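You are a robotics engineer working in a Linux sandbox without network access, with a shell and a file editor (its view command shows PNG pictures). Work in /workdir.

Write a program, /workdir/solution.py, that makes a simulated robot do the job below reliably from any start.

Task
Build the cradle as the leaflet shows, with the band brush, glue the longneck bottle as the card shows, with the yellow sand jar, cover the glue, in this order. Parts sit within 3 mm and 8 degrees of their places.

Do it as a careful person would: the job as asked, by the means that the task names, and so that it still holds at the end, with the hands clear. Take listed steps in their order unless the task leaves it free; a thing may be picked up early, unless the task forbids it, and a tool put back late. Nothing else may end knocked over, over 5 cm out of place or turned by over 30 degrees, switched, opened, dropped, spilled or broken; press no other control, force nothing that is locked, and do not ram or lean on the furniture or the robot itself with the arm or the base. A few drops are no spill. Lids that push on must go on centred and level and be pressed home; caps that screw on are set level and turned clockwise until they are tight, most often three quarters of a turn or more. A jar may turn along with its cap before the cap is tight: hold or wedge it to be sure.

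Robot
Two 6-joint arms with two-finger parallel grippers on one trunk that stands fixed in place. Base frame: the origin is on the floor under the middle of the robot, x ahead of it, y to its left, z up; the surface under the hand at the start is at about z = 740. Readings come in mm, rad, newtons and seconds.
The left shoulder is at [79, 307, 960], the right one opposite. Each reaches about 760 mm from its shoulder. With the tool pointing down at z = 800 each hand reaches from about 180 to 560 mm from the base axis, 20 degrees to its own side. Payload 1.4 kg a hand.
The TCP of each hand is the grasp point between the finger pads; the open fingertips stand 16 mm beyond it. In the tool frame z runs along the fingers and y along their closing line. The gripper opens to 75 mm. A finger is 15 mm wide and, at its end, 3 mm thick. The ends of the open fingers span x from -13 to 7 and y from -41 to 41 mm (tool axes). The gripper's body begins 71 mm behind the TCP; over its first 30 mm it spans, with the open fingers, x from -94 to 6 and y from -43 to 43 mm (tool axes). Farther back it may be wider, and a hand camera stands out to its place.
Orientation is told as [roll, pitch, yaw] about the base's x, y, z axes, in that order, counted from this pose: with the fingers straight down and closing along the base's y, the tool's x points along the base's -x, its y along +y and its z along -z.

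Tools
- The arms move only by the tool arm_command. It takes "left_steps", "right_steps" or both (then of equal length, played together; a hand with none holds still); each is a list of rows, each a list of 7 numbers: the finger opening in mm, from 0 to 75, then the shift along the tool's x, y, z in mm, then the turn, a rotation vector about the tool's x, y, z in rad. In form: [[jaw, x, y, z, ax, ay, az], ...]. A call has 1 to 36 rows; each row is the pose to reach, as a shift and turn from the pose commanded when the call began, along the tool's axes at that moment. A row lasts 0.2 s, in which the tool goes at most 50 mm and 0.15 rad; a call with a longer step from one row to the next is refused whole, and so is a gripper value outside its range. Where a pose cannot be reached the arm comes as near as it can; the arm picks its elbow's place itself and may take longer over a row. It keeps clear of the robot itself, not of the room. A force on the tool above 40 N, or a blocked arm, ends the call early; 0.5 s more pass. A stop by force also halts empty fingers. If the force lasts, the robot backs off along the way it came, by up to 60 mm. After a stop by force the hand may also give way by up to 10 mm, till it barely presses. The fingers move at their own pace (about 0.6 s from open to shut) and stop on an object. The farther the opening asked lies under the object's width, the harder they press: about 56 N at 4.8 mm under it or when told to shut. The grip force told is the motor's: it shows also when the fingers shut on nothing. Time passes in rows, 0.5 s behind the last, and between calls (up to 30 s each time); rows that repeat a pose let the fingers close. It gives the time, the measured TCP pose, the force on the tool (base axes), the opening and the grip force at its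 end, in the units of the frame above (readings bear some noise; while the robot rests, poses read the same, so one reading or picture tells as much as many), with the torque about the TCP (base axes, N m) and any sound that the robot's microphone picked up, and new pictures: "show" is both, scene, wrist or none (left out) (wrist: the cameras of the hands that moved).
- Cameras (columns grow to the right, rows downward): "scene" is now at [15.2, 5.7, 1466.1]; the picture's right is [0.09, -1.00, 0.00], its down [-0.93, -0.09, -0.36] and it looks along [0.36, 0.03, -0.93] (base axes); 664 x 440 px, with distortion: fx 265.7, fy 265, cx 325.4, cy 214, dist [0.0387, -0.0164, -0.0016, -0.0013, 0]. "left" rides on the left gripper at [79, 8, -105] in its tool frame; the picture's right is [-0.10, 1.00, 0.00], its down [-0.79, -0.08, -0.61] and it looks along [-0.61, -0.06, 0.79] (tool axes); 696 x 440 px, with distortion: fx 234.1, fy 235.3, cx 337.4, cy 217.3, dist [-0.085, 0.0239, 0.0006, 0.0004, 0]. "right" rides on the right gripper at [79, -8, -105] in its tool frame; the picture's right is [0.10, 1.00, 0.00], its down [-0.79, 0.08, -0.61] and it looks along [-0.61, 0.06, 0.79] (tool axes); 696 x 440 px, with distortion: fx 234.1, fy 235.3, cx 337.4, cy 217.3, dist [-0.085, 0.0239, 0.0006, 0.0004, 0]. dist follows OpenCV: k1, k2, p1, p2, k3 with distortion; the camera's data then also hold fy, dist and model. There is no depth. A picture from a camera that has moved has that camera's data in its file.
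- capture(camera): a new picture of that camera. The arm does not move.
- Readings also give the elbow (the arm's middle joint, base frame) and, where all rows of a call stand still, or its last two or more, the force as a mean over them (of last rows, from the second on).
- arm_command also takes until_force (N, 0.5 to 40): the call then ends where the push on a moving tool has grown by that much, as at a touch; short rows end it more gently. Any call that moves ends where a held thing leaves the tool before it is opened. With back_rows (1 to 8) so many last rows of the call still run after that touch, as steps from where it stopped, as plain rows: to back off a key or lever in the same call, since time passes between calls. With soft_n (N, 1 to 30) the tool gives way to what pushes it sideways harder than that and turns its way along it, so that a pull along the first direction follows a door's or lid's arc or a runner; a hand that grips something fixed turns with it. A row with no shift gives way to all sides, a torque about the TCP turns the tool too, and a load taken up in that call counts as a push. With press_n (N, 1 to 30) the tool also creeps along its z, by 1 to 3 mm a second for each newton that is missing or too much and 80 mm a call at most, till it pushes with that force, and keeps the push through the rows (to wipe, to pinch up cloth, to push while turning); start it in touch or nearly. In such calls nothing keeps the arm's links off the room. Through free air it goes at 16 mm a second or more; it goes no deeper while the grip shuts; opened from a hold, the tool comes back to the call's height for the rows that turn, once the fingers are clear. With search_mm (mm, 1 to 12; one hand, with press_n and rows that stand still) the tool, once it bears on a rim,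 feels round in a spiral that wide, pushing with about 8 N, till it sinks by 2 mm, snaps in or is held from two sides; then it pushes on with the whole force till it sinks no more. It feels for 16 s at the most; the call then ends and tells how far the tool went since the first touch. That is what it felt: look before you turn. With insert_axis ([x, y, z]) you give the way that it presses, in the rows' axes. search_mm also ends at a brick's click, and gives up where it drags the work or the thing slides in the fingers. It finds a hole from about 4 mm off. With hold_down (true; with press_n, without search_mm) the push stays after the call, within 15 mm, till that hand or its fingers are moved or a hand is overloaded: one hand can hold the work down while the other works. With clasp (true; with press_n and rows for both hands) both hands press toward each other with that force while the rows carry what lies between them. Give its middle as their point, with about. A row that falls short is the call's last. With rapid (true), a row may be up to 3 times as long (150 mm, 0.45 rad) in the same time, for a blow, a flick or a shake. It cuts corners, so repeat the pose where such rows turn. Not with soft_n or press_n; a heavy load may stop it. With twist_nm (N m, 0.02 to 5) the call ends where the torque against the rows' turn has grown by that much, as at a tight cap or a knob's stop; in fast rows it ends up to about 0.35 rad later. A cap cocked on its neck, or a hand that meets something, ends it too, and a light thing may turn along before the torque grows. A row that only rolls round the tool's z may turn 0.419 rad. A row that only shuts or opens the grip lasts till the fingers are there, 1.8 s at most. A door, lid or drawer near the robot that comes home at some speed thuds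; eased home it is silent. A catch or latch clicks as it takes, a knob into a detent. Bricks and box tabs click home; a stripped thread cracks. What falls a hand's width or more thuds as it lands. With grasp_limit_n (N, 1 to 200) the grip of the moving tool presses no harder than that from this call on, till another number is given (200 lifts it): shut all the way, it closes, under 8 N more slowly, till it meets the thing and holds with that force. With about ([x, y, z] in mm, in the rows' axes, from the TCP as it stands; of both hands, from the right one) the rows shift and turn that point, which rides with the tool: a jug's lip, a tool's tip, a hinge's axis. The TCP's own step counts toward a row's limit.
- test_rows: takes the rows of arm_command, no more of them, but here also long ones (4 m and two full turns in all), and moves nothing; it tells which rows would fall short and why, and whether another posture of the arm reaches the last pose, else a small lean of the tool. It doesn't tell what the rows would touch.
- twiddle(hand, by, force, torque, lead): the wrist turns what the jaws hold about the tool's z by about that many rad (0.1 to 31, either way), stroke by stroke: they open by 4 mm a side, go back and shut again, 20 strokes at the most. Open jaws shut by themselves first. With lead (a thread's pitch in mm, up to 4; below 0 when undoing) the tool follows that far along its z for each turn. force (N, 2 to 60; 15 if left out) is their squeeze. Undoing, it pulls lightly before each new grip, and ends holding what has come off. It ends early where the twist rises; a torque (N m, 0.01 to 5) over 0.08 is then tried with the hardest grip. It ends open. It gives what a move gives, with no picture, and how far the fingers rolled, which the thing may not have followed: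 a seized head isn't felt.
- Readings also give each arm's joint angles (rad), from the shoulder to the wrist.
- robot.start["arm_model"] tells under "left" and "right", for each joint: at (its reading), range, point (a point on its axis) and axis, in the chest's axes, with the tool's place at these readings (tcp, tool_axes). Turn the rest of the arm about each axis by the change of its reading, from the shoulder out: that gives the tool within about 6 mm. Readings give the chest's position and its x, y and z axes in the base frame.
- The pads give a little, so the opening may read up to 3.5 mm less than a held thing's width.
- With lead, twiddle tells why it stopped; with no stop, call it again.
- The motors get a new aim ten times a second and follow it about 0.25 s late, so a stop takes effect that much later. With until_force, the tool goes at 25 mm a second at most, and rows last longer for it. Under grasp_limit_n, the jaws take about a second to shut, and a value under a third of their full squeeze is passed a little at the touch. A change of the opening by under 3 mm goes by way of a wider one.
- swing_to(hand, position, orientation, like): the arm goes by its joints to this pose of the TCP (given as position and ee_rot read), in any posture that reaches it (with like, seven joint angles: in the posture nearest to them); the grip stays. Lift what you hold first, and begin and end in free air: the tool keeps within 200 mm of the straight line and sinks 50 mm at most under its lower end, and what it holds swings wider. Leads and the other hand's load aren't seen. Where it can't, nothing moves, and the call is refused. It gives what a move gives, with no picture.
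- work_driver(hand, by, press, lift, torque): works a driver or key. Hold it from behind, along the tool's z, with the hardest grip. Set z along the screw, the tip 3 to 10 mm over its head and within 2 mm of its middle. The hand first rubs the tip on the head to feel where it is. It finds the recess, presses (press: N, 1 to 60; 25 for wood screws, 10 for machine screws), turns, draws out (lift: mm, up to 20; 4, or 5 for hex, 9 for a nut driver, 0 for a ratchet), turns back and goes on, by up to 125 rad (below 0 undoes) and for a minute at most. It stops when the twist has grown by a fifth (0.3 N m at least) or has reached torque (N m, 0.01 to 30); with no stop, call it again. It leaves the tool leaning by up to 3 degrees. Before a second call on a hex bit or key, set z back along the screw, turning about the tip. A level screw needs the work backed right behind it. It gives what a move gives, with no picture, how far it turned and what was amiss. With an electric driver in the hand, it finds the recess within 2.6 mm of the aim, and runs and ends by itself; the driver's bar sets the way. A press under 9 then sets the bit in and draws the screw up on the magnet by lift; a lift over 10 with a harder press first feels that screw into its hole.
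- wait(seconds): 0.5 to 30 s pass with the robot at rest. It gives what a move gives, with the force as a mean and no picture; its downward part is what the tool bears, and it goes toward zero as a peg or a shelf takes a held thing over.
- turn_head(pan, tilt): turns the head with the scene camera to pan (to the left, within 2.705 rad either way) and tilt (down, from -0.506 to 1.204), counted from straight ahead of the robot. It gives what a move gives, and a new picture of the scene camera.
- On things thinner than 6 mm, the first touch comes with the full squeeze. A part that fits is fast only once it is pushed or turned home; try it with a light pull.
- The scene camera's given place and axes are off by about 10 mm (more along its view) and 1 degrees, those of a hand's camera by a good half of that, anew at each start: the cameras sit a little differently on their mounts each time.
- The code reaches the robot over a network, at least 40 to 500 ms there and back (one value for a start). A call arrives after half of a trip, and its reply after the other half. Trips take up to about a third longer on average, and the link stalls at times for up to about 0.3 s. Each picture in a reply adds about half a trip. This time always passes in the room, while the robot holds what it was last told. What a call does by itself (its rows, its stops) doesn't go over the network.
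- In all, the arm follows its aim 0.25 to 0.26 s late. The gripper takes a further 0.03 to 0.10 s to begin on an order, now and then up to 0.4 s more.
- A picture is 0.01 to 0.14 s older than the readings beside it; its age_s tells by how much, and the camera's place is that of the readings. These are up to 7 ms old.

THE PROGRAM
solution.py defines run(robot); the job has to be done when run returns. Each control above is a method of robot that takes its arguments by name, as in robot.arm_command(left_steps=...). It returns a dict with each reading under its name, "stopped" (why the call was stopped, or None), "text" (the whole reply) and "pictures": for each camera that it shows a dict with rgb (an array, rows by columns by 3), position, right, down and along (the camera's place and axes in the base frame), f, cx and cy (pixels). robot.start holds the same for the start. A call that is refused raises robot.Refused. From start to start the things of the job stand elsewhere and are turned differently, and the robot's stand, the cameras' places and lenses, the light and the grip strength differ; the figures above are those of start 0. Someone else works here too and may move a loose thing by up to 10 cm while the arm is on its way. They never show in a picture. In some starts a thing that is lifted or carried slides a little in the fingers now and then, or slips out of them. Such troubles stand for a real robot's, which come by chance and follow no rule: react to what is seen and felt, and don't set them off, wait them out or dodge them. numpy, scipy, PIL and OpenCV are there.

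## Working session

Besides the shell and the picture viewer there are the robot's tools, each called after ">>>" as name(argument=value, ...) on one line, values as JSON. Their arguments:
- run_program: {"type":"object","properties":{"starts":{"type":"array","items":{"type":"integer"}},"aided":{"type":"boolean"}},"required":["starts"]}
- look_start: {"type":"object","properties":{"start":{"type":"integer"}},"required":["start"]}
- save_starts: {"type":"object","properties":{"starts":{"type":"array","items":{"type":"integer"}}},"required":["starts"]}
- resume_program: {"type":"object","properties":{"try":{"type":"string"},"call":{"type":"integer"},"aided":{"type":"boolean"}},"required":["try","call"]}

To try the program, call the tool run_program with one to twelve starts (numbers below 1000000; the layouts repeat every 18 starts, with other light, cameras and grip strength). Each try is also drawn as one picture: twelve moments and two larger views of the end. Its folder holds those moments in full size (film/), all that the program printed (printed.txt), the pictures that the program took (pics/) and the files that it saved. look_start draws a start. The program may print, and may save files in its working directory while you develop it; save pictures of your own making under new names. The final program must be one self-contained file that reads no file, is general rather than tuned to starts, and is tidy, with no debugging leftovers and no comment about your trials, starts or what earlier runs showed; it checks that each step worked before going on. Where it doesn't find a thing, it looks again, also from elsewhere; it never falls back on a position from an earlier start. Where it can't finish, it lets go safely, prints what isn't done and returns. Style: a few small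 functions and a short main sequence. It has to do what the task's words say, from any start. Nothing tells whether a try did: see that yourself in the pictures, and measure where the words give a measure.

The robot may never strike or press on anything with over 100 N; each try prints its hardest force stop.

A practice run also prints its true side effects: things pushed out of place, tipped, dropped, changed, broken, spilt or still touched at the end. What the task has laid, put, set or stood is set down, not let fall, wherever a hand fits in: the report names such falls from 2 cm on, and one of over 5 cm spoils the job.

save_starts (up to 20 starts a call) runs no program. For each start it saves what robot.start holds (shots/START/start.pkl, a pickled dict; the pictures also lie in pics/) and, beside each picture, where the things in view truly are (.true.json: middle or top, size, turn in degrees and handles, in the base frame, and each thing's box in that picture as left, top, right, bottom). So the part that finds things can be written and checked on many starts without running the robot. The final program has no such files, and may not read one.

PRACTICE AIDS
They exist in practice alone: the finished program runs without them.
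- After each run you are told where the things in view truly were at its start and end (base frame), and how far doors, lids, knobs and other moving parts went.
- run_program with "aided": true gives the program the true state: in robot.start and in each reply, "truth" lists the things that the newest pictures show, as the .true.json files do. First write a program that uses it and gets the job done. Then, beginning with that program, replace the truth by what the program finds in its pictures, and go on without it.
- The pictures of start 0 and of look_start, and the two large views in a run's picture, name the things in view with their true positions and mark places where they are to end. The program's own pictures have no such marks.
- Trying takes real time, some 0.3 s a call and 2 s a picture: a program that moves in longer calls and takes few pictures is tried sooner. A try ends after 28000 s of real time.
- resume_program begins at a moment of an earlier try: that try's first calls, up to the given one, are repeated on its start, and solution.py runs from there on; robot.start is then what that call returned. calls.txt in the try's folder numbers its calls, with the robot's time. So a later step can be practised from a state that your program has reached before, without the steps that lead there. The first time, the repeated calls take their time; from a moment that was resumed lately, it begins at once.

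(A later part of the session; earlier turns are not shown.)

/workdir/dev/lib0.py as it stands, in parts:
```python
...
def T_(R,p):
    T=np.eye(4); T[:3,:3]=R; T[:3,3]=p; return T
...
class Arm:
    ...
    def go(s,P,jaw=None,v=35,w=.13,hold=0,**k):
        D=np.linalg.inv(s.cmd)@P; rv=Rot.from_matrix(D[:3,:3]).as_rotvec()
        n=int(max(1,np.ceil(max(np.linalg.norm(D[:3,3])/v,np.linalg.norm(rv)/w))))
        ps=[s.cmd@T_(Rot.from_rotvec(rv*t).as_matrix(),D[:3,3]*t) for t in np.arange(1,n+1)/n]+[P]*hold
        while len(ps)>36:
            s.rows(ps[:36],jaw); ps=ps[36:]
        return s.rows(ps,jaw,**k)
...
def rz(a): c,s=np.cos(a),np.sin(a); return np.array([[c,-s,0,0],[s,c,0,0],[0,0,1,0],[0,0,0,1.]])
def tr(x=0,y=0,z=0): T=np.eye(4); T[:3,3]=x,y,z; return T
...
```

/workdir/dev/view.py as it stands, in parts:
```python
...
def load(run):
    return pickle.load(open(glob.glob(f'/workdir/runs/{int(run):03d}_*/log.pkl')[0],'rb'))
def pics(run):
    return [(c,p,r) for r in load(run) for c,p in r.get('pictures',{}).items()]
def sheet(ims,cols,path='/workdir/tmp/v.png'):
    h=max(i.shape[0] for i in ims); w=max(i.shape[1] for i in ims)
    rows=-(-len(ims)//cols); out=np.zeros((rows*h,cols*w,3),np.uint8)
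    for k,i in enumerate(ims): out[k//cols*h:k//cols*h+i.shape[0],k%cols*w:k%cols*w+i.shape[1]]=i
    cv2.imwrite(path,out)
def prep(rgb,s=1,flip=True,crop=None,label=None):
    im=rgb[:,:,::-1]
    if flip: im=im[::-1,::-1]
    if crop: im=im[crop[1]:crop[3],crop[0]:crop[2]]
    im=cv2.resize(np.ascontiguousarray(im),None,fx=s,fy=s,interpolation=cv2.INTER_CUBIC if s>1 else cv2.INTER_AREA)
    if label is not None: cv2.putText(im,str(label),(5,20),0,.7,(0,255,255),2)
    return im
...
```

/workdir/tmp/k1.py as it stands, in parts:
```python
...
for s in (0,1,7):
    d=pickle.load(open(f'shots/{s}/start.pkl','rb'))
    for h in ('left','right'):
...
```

>>> run_program(starts=[1,19,37], aided=true)

```text
start 1: the program ran to its end; ended at 164 s after 146 calls; force stops 0; side effects: none; picture: runs/006_start1/film.png
truly, at the start (base frame, mm): cradle bed middle [445.0, 55.0, 748.0], turned -90.0 degrees; roller cheek middle [500.0, 474.0, 767.0], turned -85.0 degrees; roller cheek middle [505.0, 420.0, 767.0], turned -85.0 degrees; rubber roller middle [324.0, 427.0, 762.0], turned -46.0 degrees; rubber roller middle [378.0, 431.0, 762.0], turned -46.0 degrees; end stop middle [509.0, 365.0, 789.0], turned -85.0 degrees; neck fork middle [514.0, 305.0, 780.0], turned -85.0 degrees; catch pan middle [367.0, 300.0, 757.0], turned -85.0 degrees; sand guard middle [426.0, 435.0, 794.0], turned -85.0 degrees; longneck bottle middle [543.0, -253.0, 779.0], turned 106.0 degrees; crank cork middle [460.0, -443.0, 751.0], turned 114.0 degrees; band brush middle [470.0, -212.0, 765.0], turned 90.0 degrees; yellow sand jar middle [345.0, -189.0, 779.0], turned -53.0 degrees; glue jar middle [308.0, -347.0, 787.0], turned 104.0 degrees; cradle parts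 tray middle [433.0, 374.0, 761.0], turned -85.0 degrees; bottle and brush tray middle [515.0, -255.0, 761.0], turned -90.0 degrees
truly, at the end (base frame, mm): cradle bed middle [445.0, 55.0, 748.0], turned -90.0 degrees; roller cheek middle [500.0, 474.0, 767.0], turned -85.0 degrees; roller cheek middle [505.0, 420.0, 767.0], turned -85.0 degrees; rubber roller middle [324.0, 427.0, 762.0], turned -46.0 degrees; rubber roller middle [378.0, 431.0, 762.0], turned -46.0 degrees; end stop middle [509.0, 365.0, 789.0], turned -85.0 degrees; neck fork middle [514.0, 305.0, 780.0], turned -85.0 degrees; catch pan middle [367.0, 300.0, 757.0], turned -85.0 degrees; sand guard middle [426.0, 435.0, 794.0], turned -85.0 degrees; longneck bottle middle [542.0, -252.0, 779.0], turned 0.0 degrees; crank cork middle [460.0, -443.0, 751.0], turned 114.0 degrees; band brush middle [470.0, -212.0, 765.0], turned 90.0 degrees; yellow sand jar middle [345.0, -189.0, 779.0], turned -53.0 degrees; glue jar middle [308.0, -347.0, 787.0], turned 104.0 degrees; cradle parts tray middle [433.0, 374.0, 761.0], turned -85.0 degrees; bottle and brush tray middle [515.0, -255.0, 761.0], turned -90.0 degrees
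skip [445.  35. 748.] -20 0
skip [445.  55. 748.] 0 0
202.02556562423706

start 19: the program ran to its end; ended at 188 s after 146 calls; force stops 0; side effects: none; picture: runs/006_start19/film.png
truly, at the start (base frame, mm): cradle bed middle [445.0, 55.0, 748.0], turned -90.0 degrees; roller cheek middle [500.0, 474.0, 767.0], turned -85.0 degrees; roller cheek middle [505.0, 419.0, 767.0], turned -85.0 degrees; rubber roller middle [324.0, 427.0, 762.0], turned -46.0 degrees; rubber roller middle [378.0, 431.0, 762.0], turned -46.0 degrees; end stop middle [509.0, 365.0, 789.0], turned -85.0 degrees; neck fork middle [514.0, 305.0, 780.0], turned -85.0 degrees; catch pan middle [367.0, 300.0, 757.0], turned -85.0 degrees; sand guard middle [426.0, 435.0, 794.0], turned -85.0 degrees; longneck bottle middle [543.0, -253.0, 779.0], turned 106.0 degrees; crank cork middle [460.0, -443.0, 751.0], turned 114.0 degrees; band brush middle [470.0, -213.0, 765.0], turned 90.0 degrees; yellow sand jar middle [345.0, -189.0, 779.0], turned -53.0 degrees; glue jar middle [308.0, -347.0, 787.0], turned 104.0 degrees; cradle parts tray middle [433.0, 373.0, 761.0], turned -85.0 degrees; bottle and brush tray middle [515.0, -255.0, 761.0], turned -90.0 degrees
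truly, at the end (base frame, mm): cradle bed middle [445.0, 55.0, 748.0], turned -90.0 degrees; roller cheek middle [500.0, 474.0, 767.0], turned -85.0 degrees; roller cheek middle [505.0, 419.0, 767.0], turned -85.0 degrees; end stop middle [509.0, 365.0, 789.0], turned -85.0 degrees; neck fork middle [514.0, 305.0, 780.0], turned -85.0 degrees; catch pan middle [367.0, 300.0, 757.0], turned -85.0 degrees; sand guard middle [426.0, 435.0, 794.0], turned -85.0 degrees; longneck bottle middle [543.0, -253.0, 779.0], turned 106.0 degrees; crank cork middle [460.0, -443.0, 751.0], turned 114.0 degrees; band brush middle [470.0, -213.0, 765.0], turned 90.0 degrees; yellow sand jar middle [345.0, -189.0, 779.0], turned -53.0 degrees; glue jar middle [308.0, -347.0, 787.0], turned 104.0 degrees; cradle parts tray middle [433.0, 373.0, 761.0], turned -85.0 degrees; bottle cradle leaflet middle [747.0, 136.0, 873.0], turned -99.0 degrees; bottle and brush tray middle [515.0, -255.0, 761.0], turned -90.0 degrees
skip [445.  35. 748.] -20 0
skip [445.  55. 748.] 0 0
224.70210671424866

start 37: the program ran to its end; ended at 212 s after 146 calls; force stops 0; side effects: none; picture: runs/006_start37/film.png
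truly, at the start (base frame, mm): cradle bed middle [445.0, 55.0, 748.0], turned -90.0 degrees; roller cheek middle [500.0, 474.0, 767.0], turned -85.0 degrees; roller cheek middle [505.0, 420.0, 767.0], turned -85.0 degrees; rubber roller middle [324.0, 427.0, 762.0], turned -46.0 degrees; rubber roller middle [378.0, 431.0, 762.0], turned -46.0 degrees; end stop middle [509.0, 365.0, 789.0], turned -85.0 degrees; neck fork middle [514.0, 305.0, 780.0], turned -85.0 degrees; catch pan middle [367.0, 300.0, 757.0], turned -85.0 degrees; sand guard middle [426.0, 435.0, 794.0], turned -85.0 degrees; longneck bottle middle [543.0, -253.0, 779.0], turned 106.0 degrees; crank cork middle [460.0, -443.0, 751.0], turned 114.0 degrees; band brush middle [470.0, -212.0, 765.0], turned 90.0 degrees; yellow sand jar middle [345.0, -189.0, 779.0], turned -53.0 degrees; glue jar middle [308.0, -347.0, 787.0], turned 104.0 degrees; cradle parts tray middle [433.0, 374.0, 761.0], turned -85.0 degrees; bottle and brush tray middle [515.0, -255.0, 761.0], turned -90.0 degrees
truly, at the end (base frame, mm): cradle bed middle [445.0, 55.0, 748.0], turned -90.0 degrees; roller cheek middle [500.0, 474.0, 767.0], turned -85.0 degrees; roller cheek middle [505.0, 420.0, 767.0], turned -85.0 degrees; rubber roller middle [324.0, 427.0, 762.0], turned -46.0 degrees; rubber roller middle [378.0, 431.0, 762.0], turned -46.0 degrees; end stop middle [509.0, 365.0, 789.0], turned -85.0 degrees; neck fork middle [514.0, 305.0, 780.0], turned -85.0 degrees; catch pan middle [367.0, 300.0, 757.0], turned -85.0 degrees; sand guard middle [426.0, 435.0, 794.0], turned -85.0 degrees; longneck bottle middle [543.0, -253.0, 779.0], turned 106.0 degrees; crank cork middle [460.0, -443.0, 751.0], turned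 114.0 degrees; band brush middle [470.0, -212.0, 765.0], turned 90.0 degrees; yellow sand jar middle [345.0, -189.0, 779.0], turned -53.0 degrees; glue jar middle [308.0, -347.0, 787.0], turned 104.0 degrees; bottle cradle leaflet middle [747.0, 136.0, 873.0], turned -99.0 degrees; cradle parts tray middle [433.0, 374.0, 761.0], turned -85.0 degrees
skip [445.  35. 748.] -20 0
skip [445.  55. 748.] 0 0
252.86253261566162
```

```bash
cd /workdir; python3 dev/view.py 6 "range(3,15)" 1.3 3 "(130,150,570,440)"
```

```text
38
```

View /workdir/tmp/v.png

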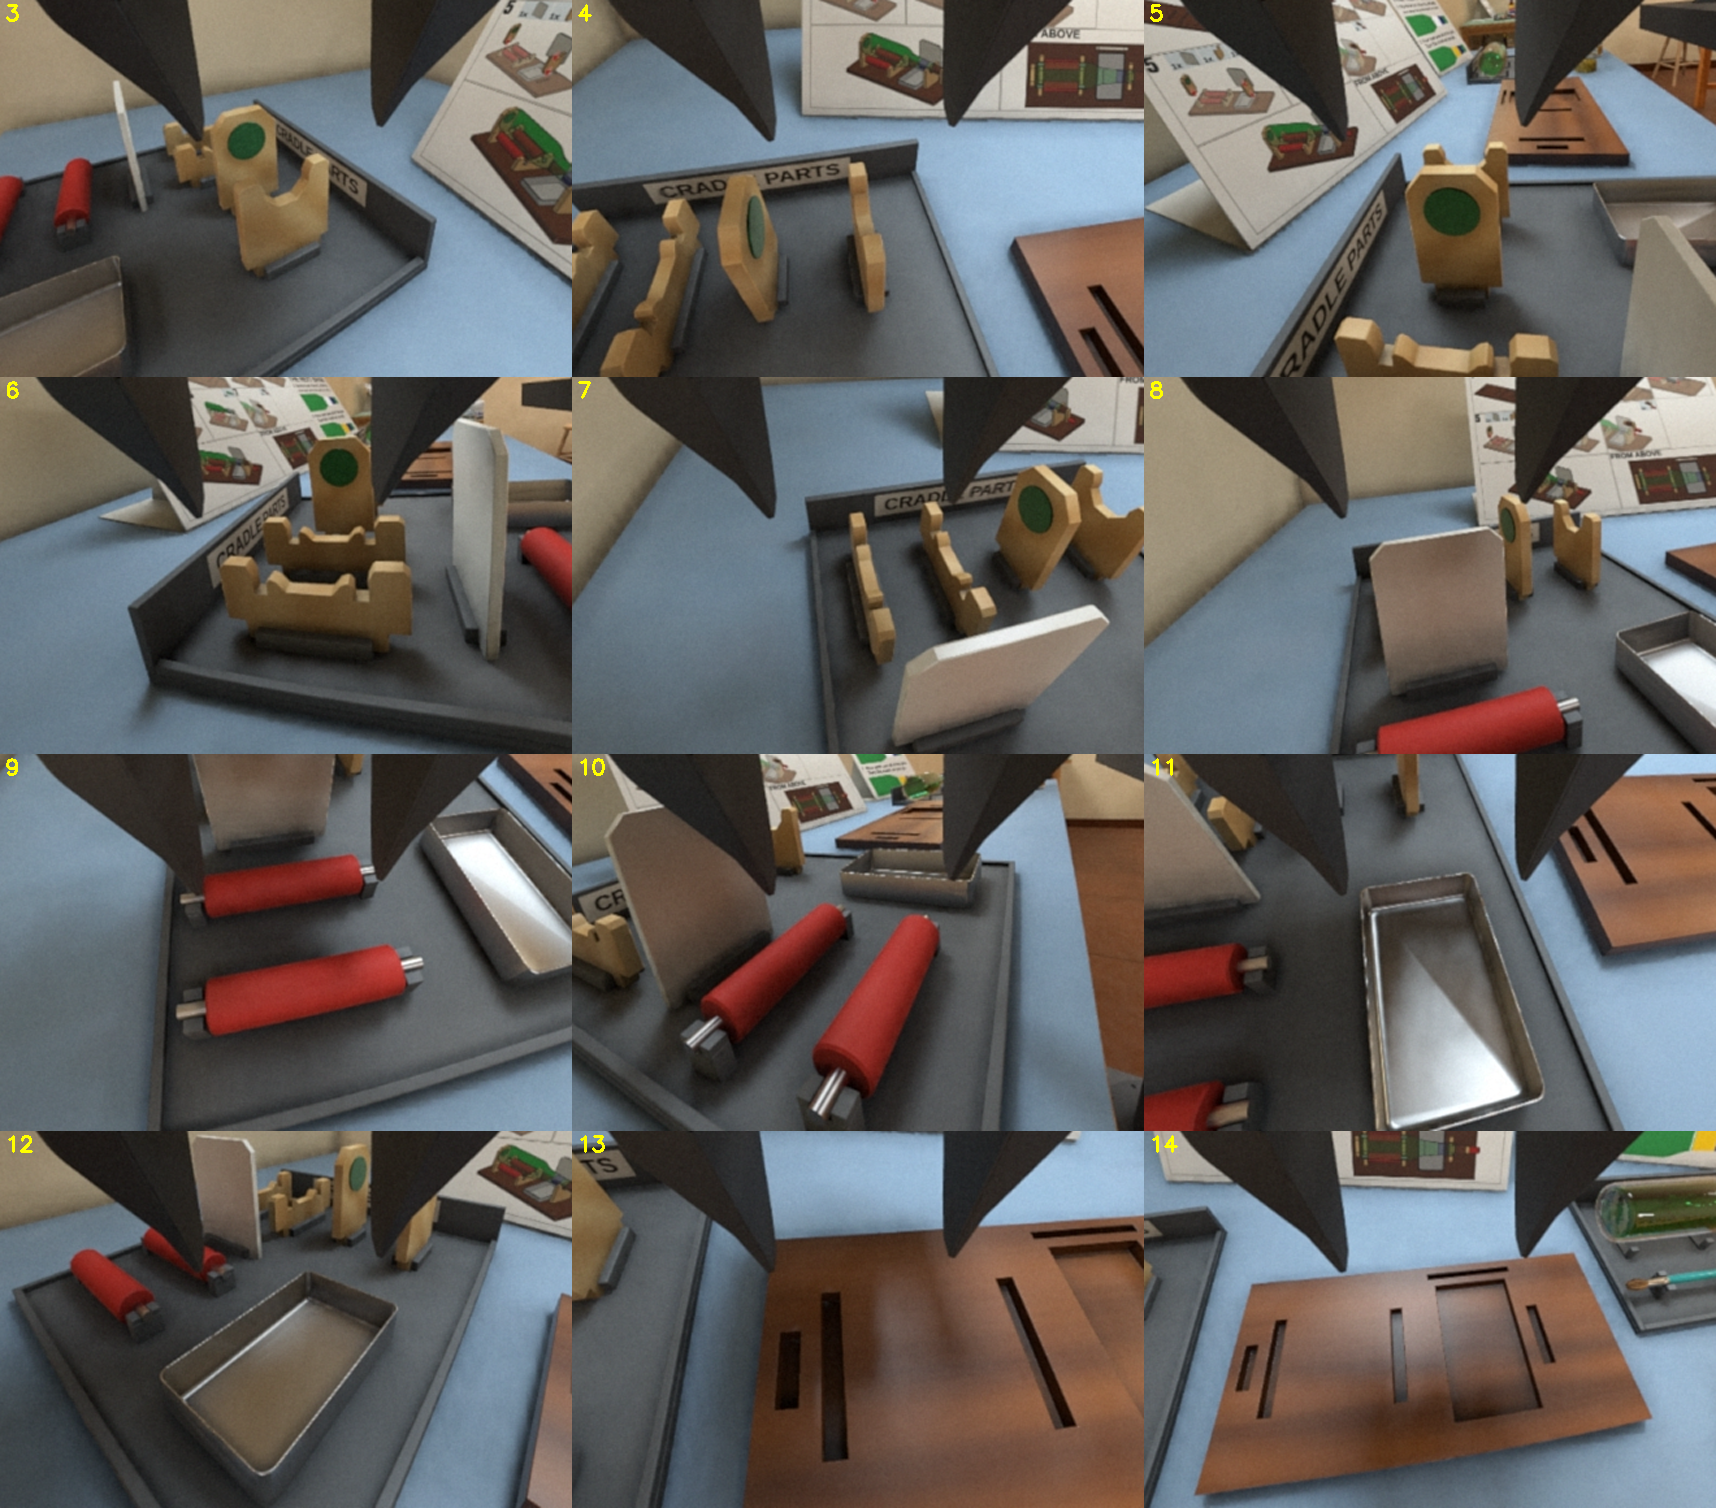

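```bash
cd /workdir; sed -i "s|glob.glob(f'/workdir/runs/{int(run):03d}_\*/log.pkl')\[0\]|rundir(run)+'/log.pkl'|" dev/view.py; sed -i '2i def rundir(run):\n    a=str(run).split(":"); return sorted(glob.glob(f"/workdir/runs/{int(a[0]):03d}_*"+("t"+a[1] if len(a)>1 else "")))[0]' dev/view.py; python3 dev/view.py 6:1 "range(23,35)" 1.3 3 "(130,150,570,440)"
```

```text
38
```

View /workdir/tmp/v.png

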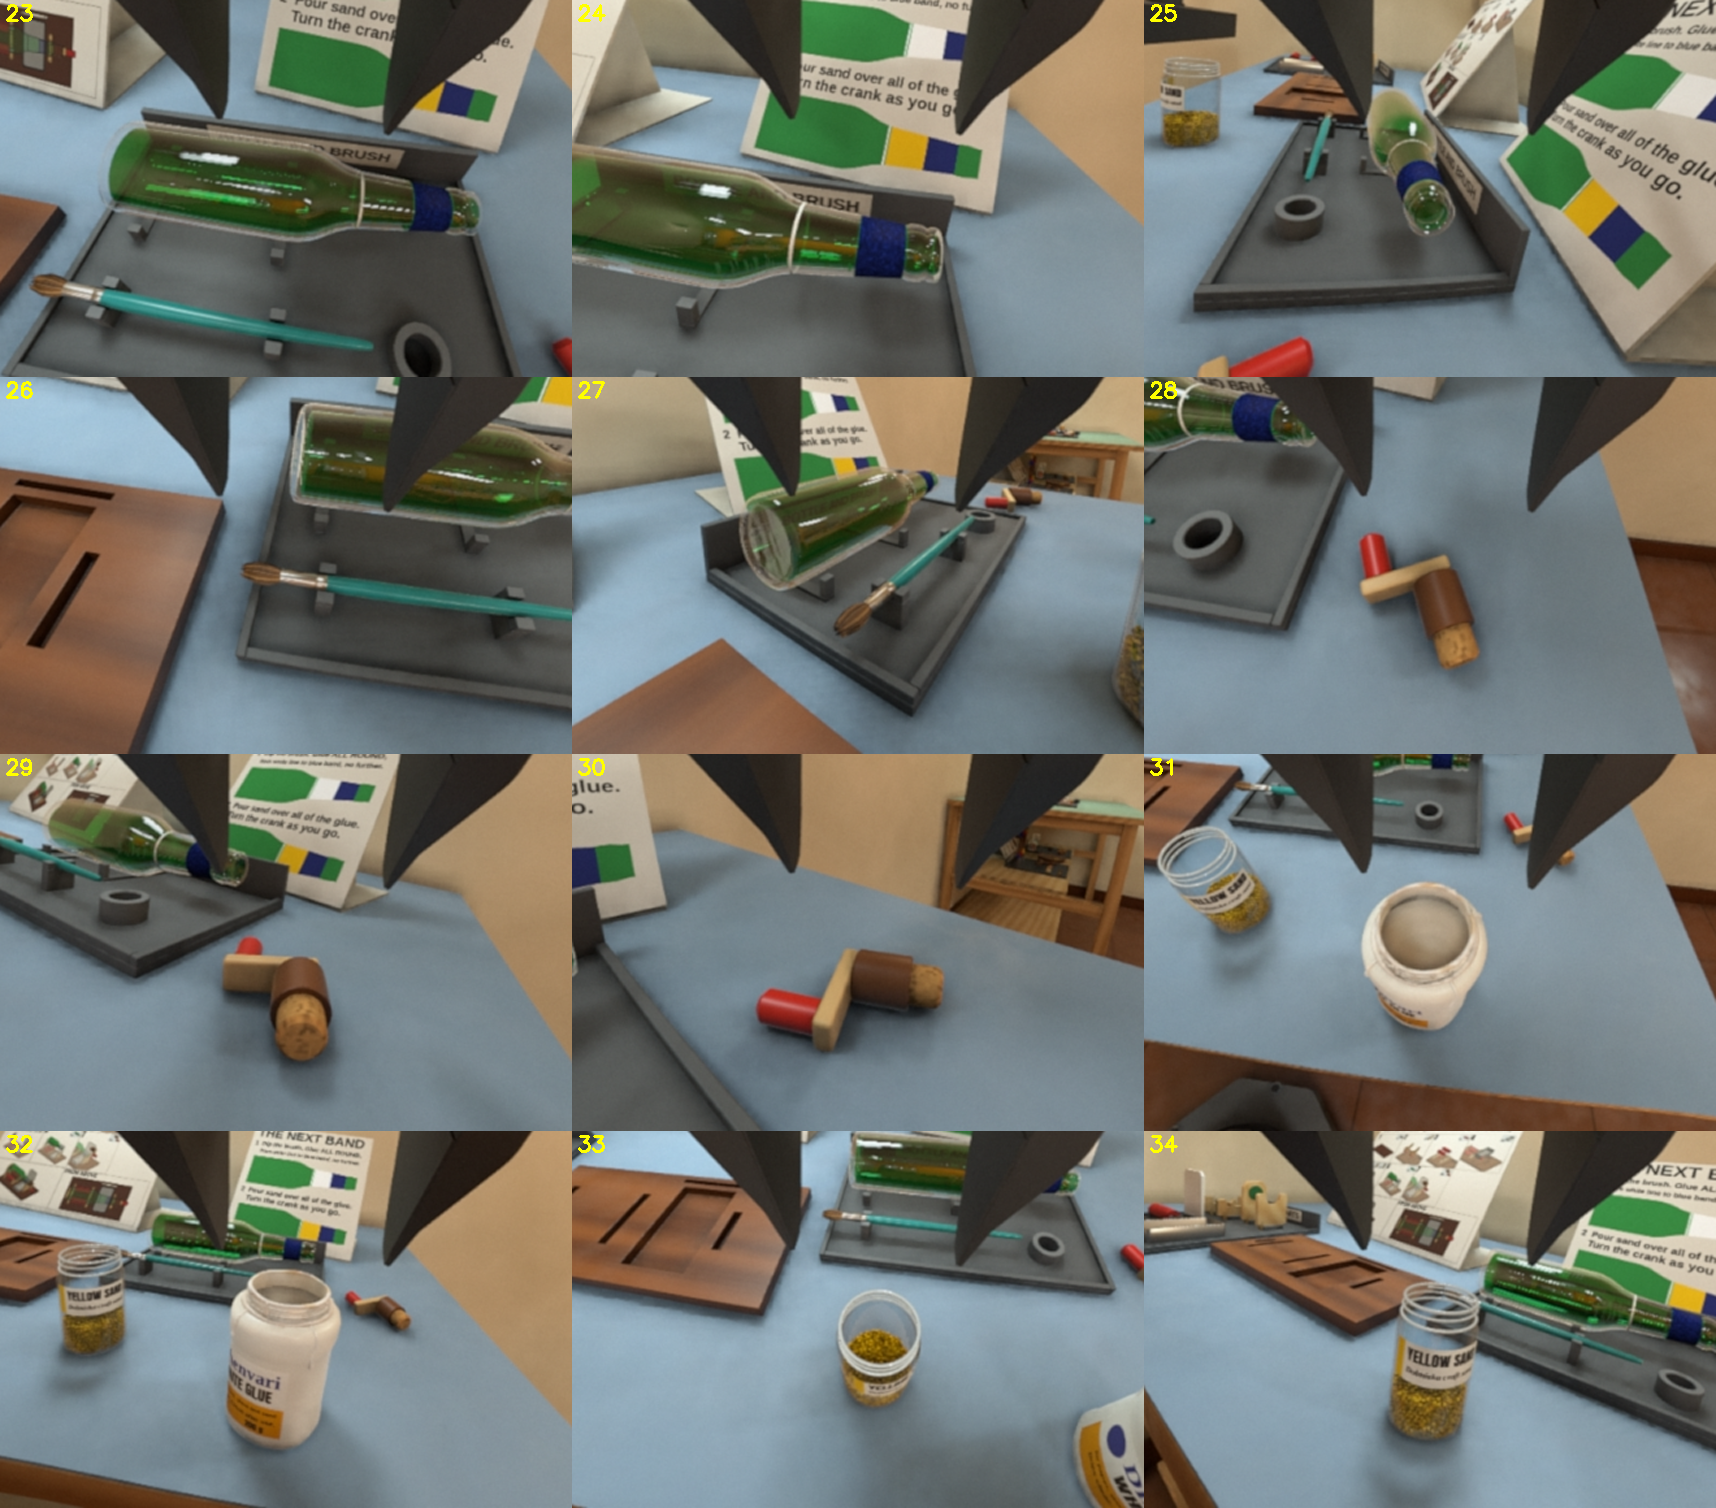

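```bash
cd /workdir
cat >> dev/view.py <<'E'
def Kof(p): return np.array([[p['f'],0,p['cx']],[0,p['fy'],p['cy']],[0,0,1]])
def camT(p):
    T=np.eye(4); u,_,v=np.linalg.svd(np.c_[p['right'],p['down'],p['along']]); T[:3,:3]=u@v; T[:3,3]=p['position']; return T
def proj(p,X):
    x,y=X[...,0]/X[...,2],X[...,1]/X[...,2]; k1,k2,p1,p2,_=p['dist']; r=x*x+y*y; g=1+k1*r+k2*r*r
    return np.stack([p['f']*(x*g+2*p1*x*y+p2*(r+2*x*x))+p['cx'],p['fy']*(y*g+p1*(r+2*y*y)+2*p2*x*y)+p['cy']],-1)
def rect(p,T,xr,yr,s=6,grid=10,gamma=1):
    "T: plane frame in camera; returns ortho picture"
    xs=np.arange(xr[0],xr[1],1/s); ys=np.arange(yr[1],yr[0],-1/s); X,Y=np.meshgrid(xs,ys)
    uv=proj(p,X[...,None]*T[:3,0]+Y[...,None]*T[:3,1]+T[:3,3]).astype(np.float32)
    im=cv2.remap(np.ascontiguousarray(p['rgb'][:,:,::-1]),uv[...,0],uv[...,1],cv2.INTER_CUBIC)
    im=((im/255.)**gamma*255).astype(np.uint8)
    if not grid: return im
    ov=im.copy()
    for x in range(int(np.ceil(xr[0]/grid))*grid,int(xr[1]),grid):
        u=int(round((x-xr[0])*s)); cv2.line(ov,(u,0),(u,len(ys)),(255,255,0)); cv2.putText(ov,str(x),(u+1,10),0,.35,(0,255,255)); cv2.putText(im,str(x),(u+1,10),0,.35,(0,255,255))
    for y in range(int(np.ceil(yr[0]/grid))*grid,int(yr[1]),grid):
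        v=int(round((yr[1]-y)*s)); cv2.line(ov,(0,v),(len(xs),v),(255,255,0)); cv2.putText(ov,str(y),(0,v-2),0,.35,(0,255,255)); cv2.putText(im,str(y),(0,v-2),0,.35,(0,255,255))
    return cv2.addWeighted(im,.7,ov,.3,0)
E
cat > tmp/b1.py <<'E'
import sys; sys.path.insert(0,'dev')
from view import *
from lib0 import *
np.set_printoptions(suppress=True,linewidth=200,precision=2)
P=pics('6:1'); p=P[14][1]
sh=np.array([[1252,1284],[1575,1253],[1652,1418],[1196,1494]])-[1144,1131]
uv=(sh+.5)/1.3-.5+[130,150]; uv=[695,439]-uv
X=np.array([[-150,72,0],[150,72,0],[150,-72,0],[-150,-72,0.]])
ok,rv,t=cv2.solvePnP(X,uv,Kof(p),p['dist'])
T=T_(cv2.Rodrigues(rv)[0],t.ravel()); print(proj(p,X@T[:3,:3].T+T[:3,3])-uv)
C=tr(445,55,756)@rz(-np.pi/2)@np.linalg.inv(T); print(C[:3,3]-p['position'],np.degrees(Rot.from_matrix(C[:3,:3]@camT(p)[:3,:3].T).as_rotvec()))
cv2.imwrite('tmp/v.png',rect(p,T,(-155,155),(-78,78),5))
print(P[14][2]['truth'][0])
E
python3 tmp/b1.py; ls runs/006_start1/pics | tail -4
```

```text
[[-0.45  0.5 ]
 [ 0.86  0.45]
 [-0.18 -0.43]
 [-0.09 -0.26]]
[ 5.88  4.13 -5.37] [-1.85 -0.89 -1.02]
{'name': 'cradle bed', 'centre': [445.0, 55.0, 748.0], 'size': [300.0, 144.0, 16.0], 'yaw': -90.0, 'tilt': 0, 'foot_top_z': [740.0, 756.0]}
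169_right.json
169_right.png
171_right.json
171_right.png
```

View /workdir/tmp/v.png

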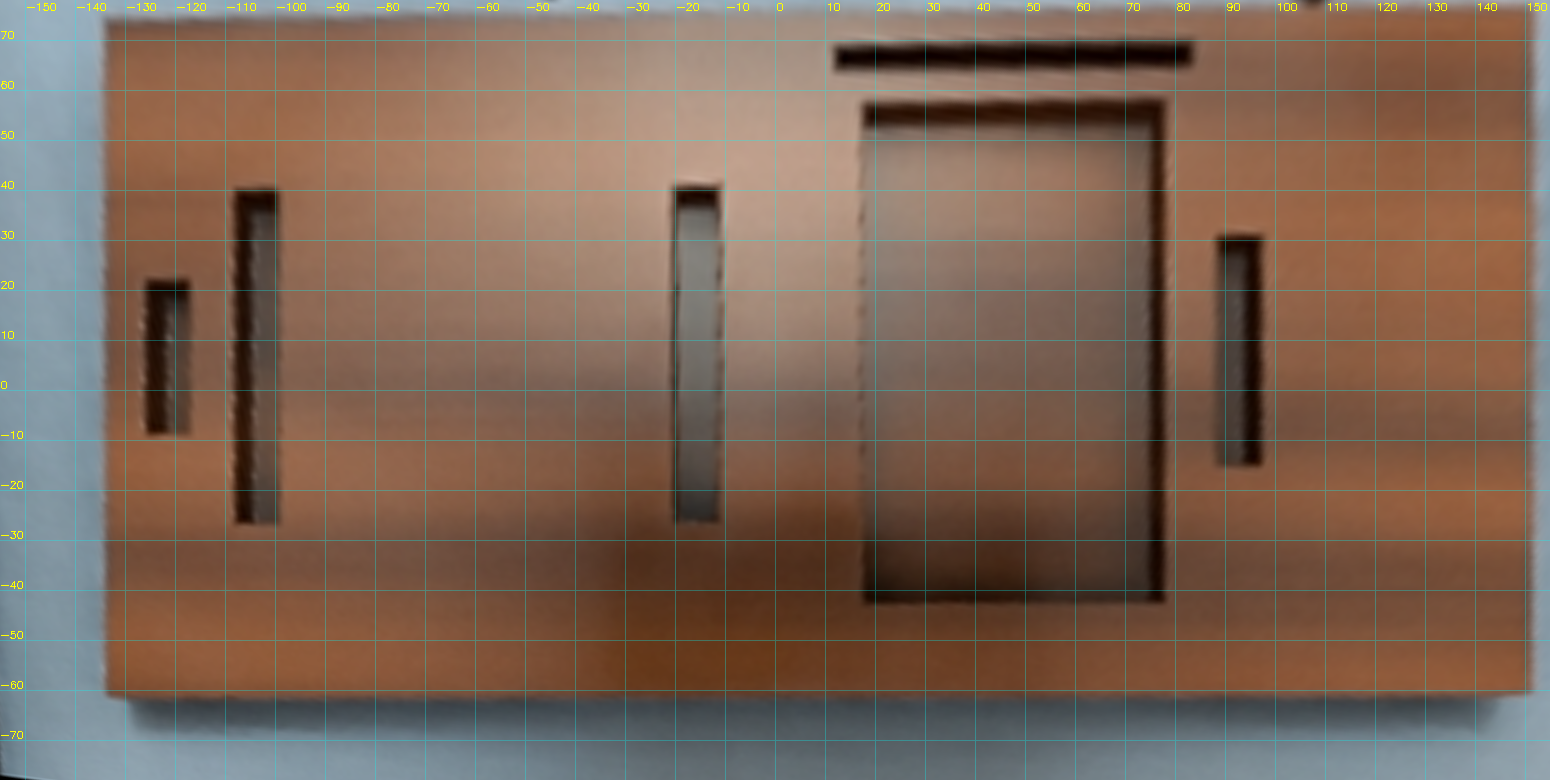

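```bash
cd /workdir; cat > tmp/b2.py <<'E'
import sys; sys.path.insert(0,'dev')
from view import *
P=pics('6:1')
def g(im): return ((im/255.)**.55*255).astype(np.uint8)
def grid(im,crop,s):
    for x in range(-(-crop[0]//20)*20,crop[2],20): cv2.putText(im,str(x),(int((x-crop[0]+.5)*s)-10,im.shape[0]-10),0,.35,(255,0,0)); cv2.line(im,(int((x-crop[0]+.5)*s),im.shape[0]-8),(int((x-crop[0]+.5)*s),im.shape[0]),(255,0,0))
    return im
crop=(180,0,540,290)
ims=[g(prep(pics(3)[3][1]['rgb'],2.3,True,crop))]+[g(prep(P[i][1]['rgb'],2.3,True,crop)) for i in (19,17)]
acc=0
for s in range(18):
    d=pickle.load(open(f'shots/{s}/start.pkl','rb')); acc=acc+d['pictures']['left']['rgb']/18.
ims.append(g(prep(acc.astype(np.uint8),2.3,True,crop)))
sheet(ims,2)
print([P[i][2]['prev']['left_gripper_width'] for i in (17,18,19)])
E
python3 tmp/b2.py
```

```text
[75.0, 0.0, 20.0]
```

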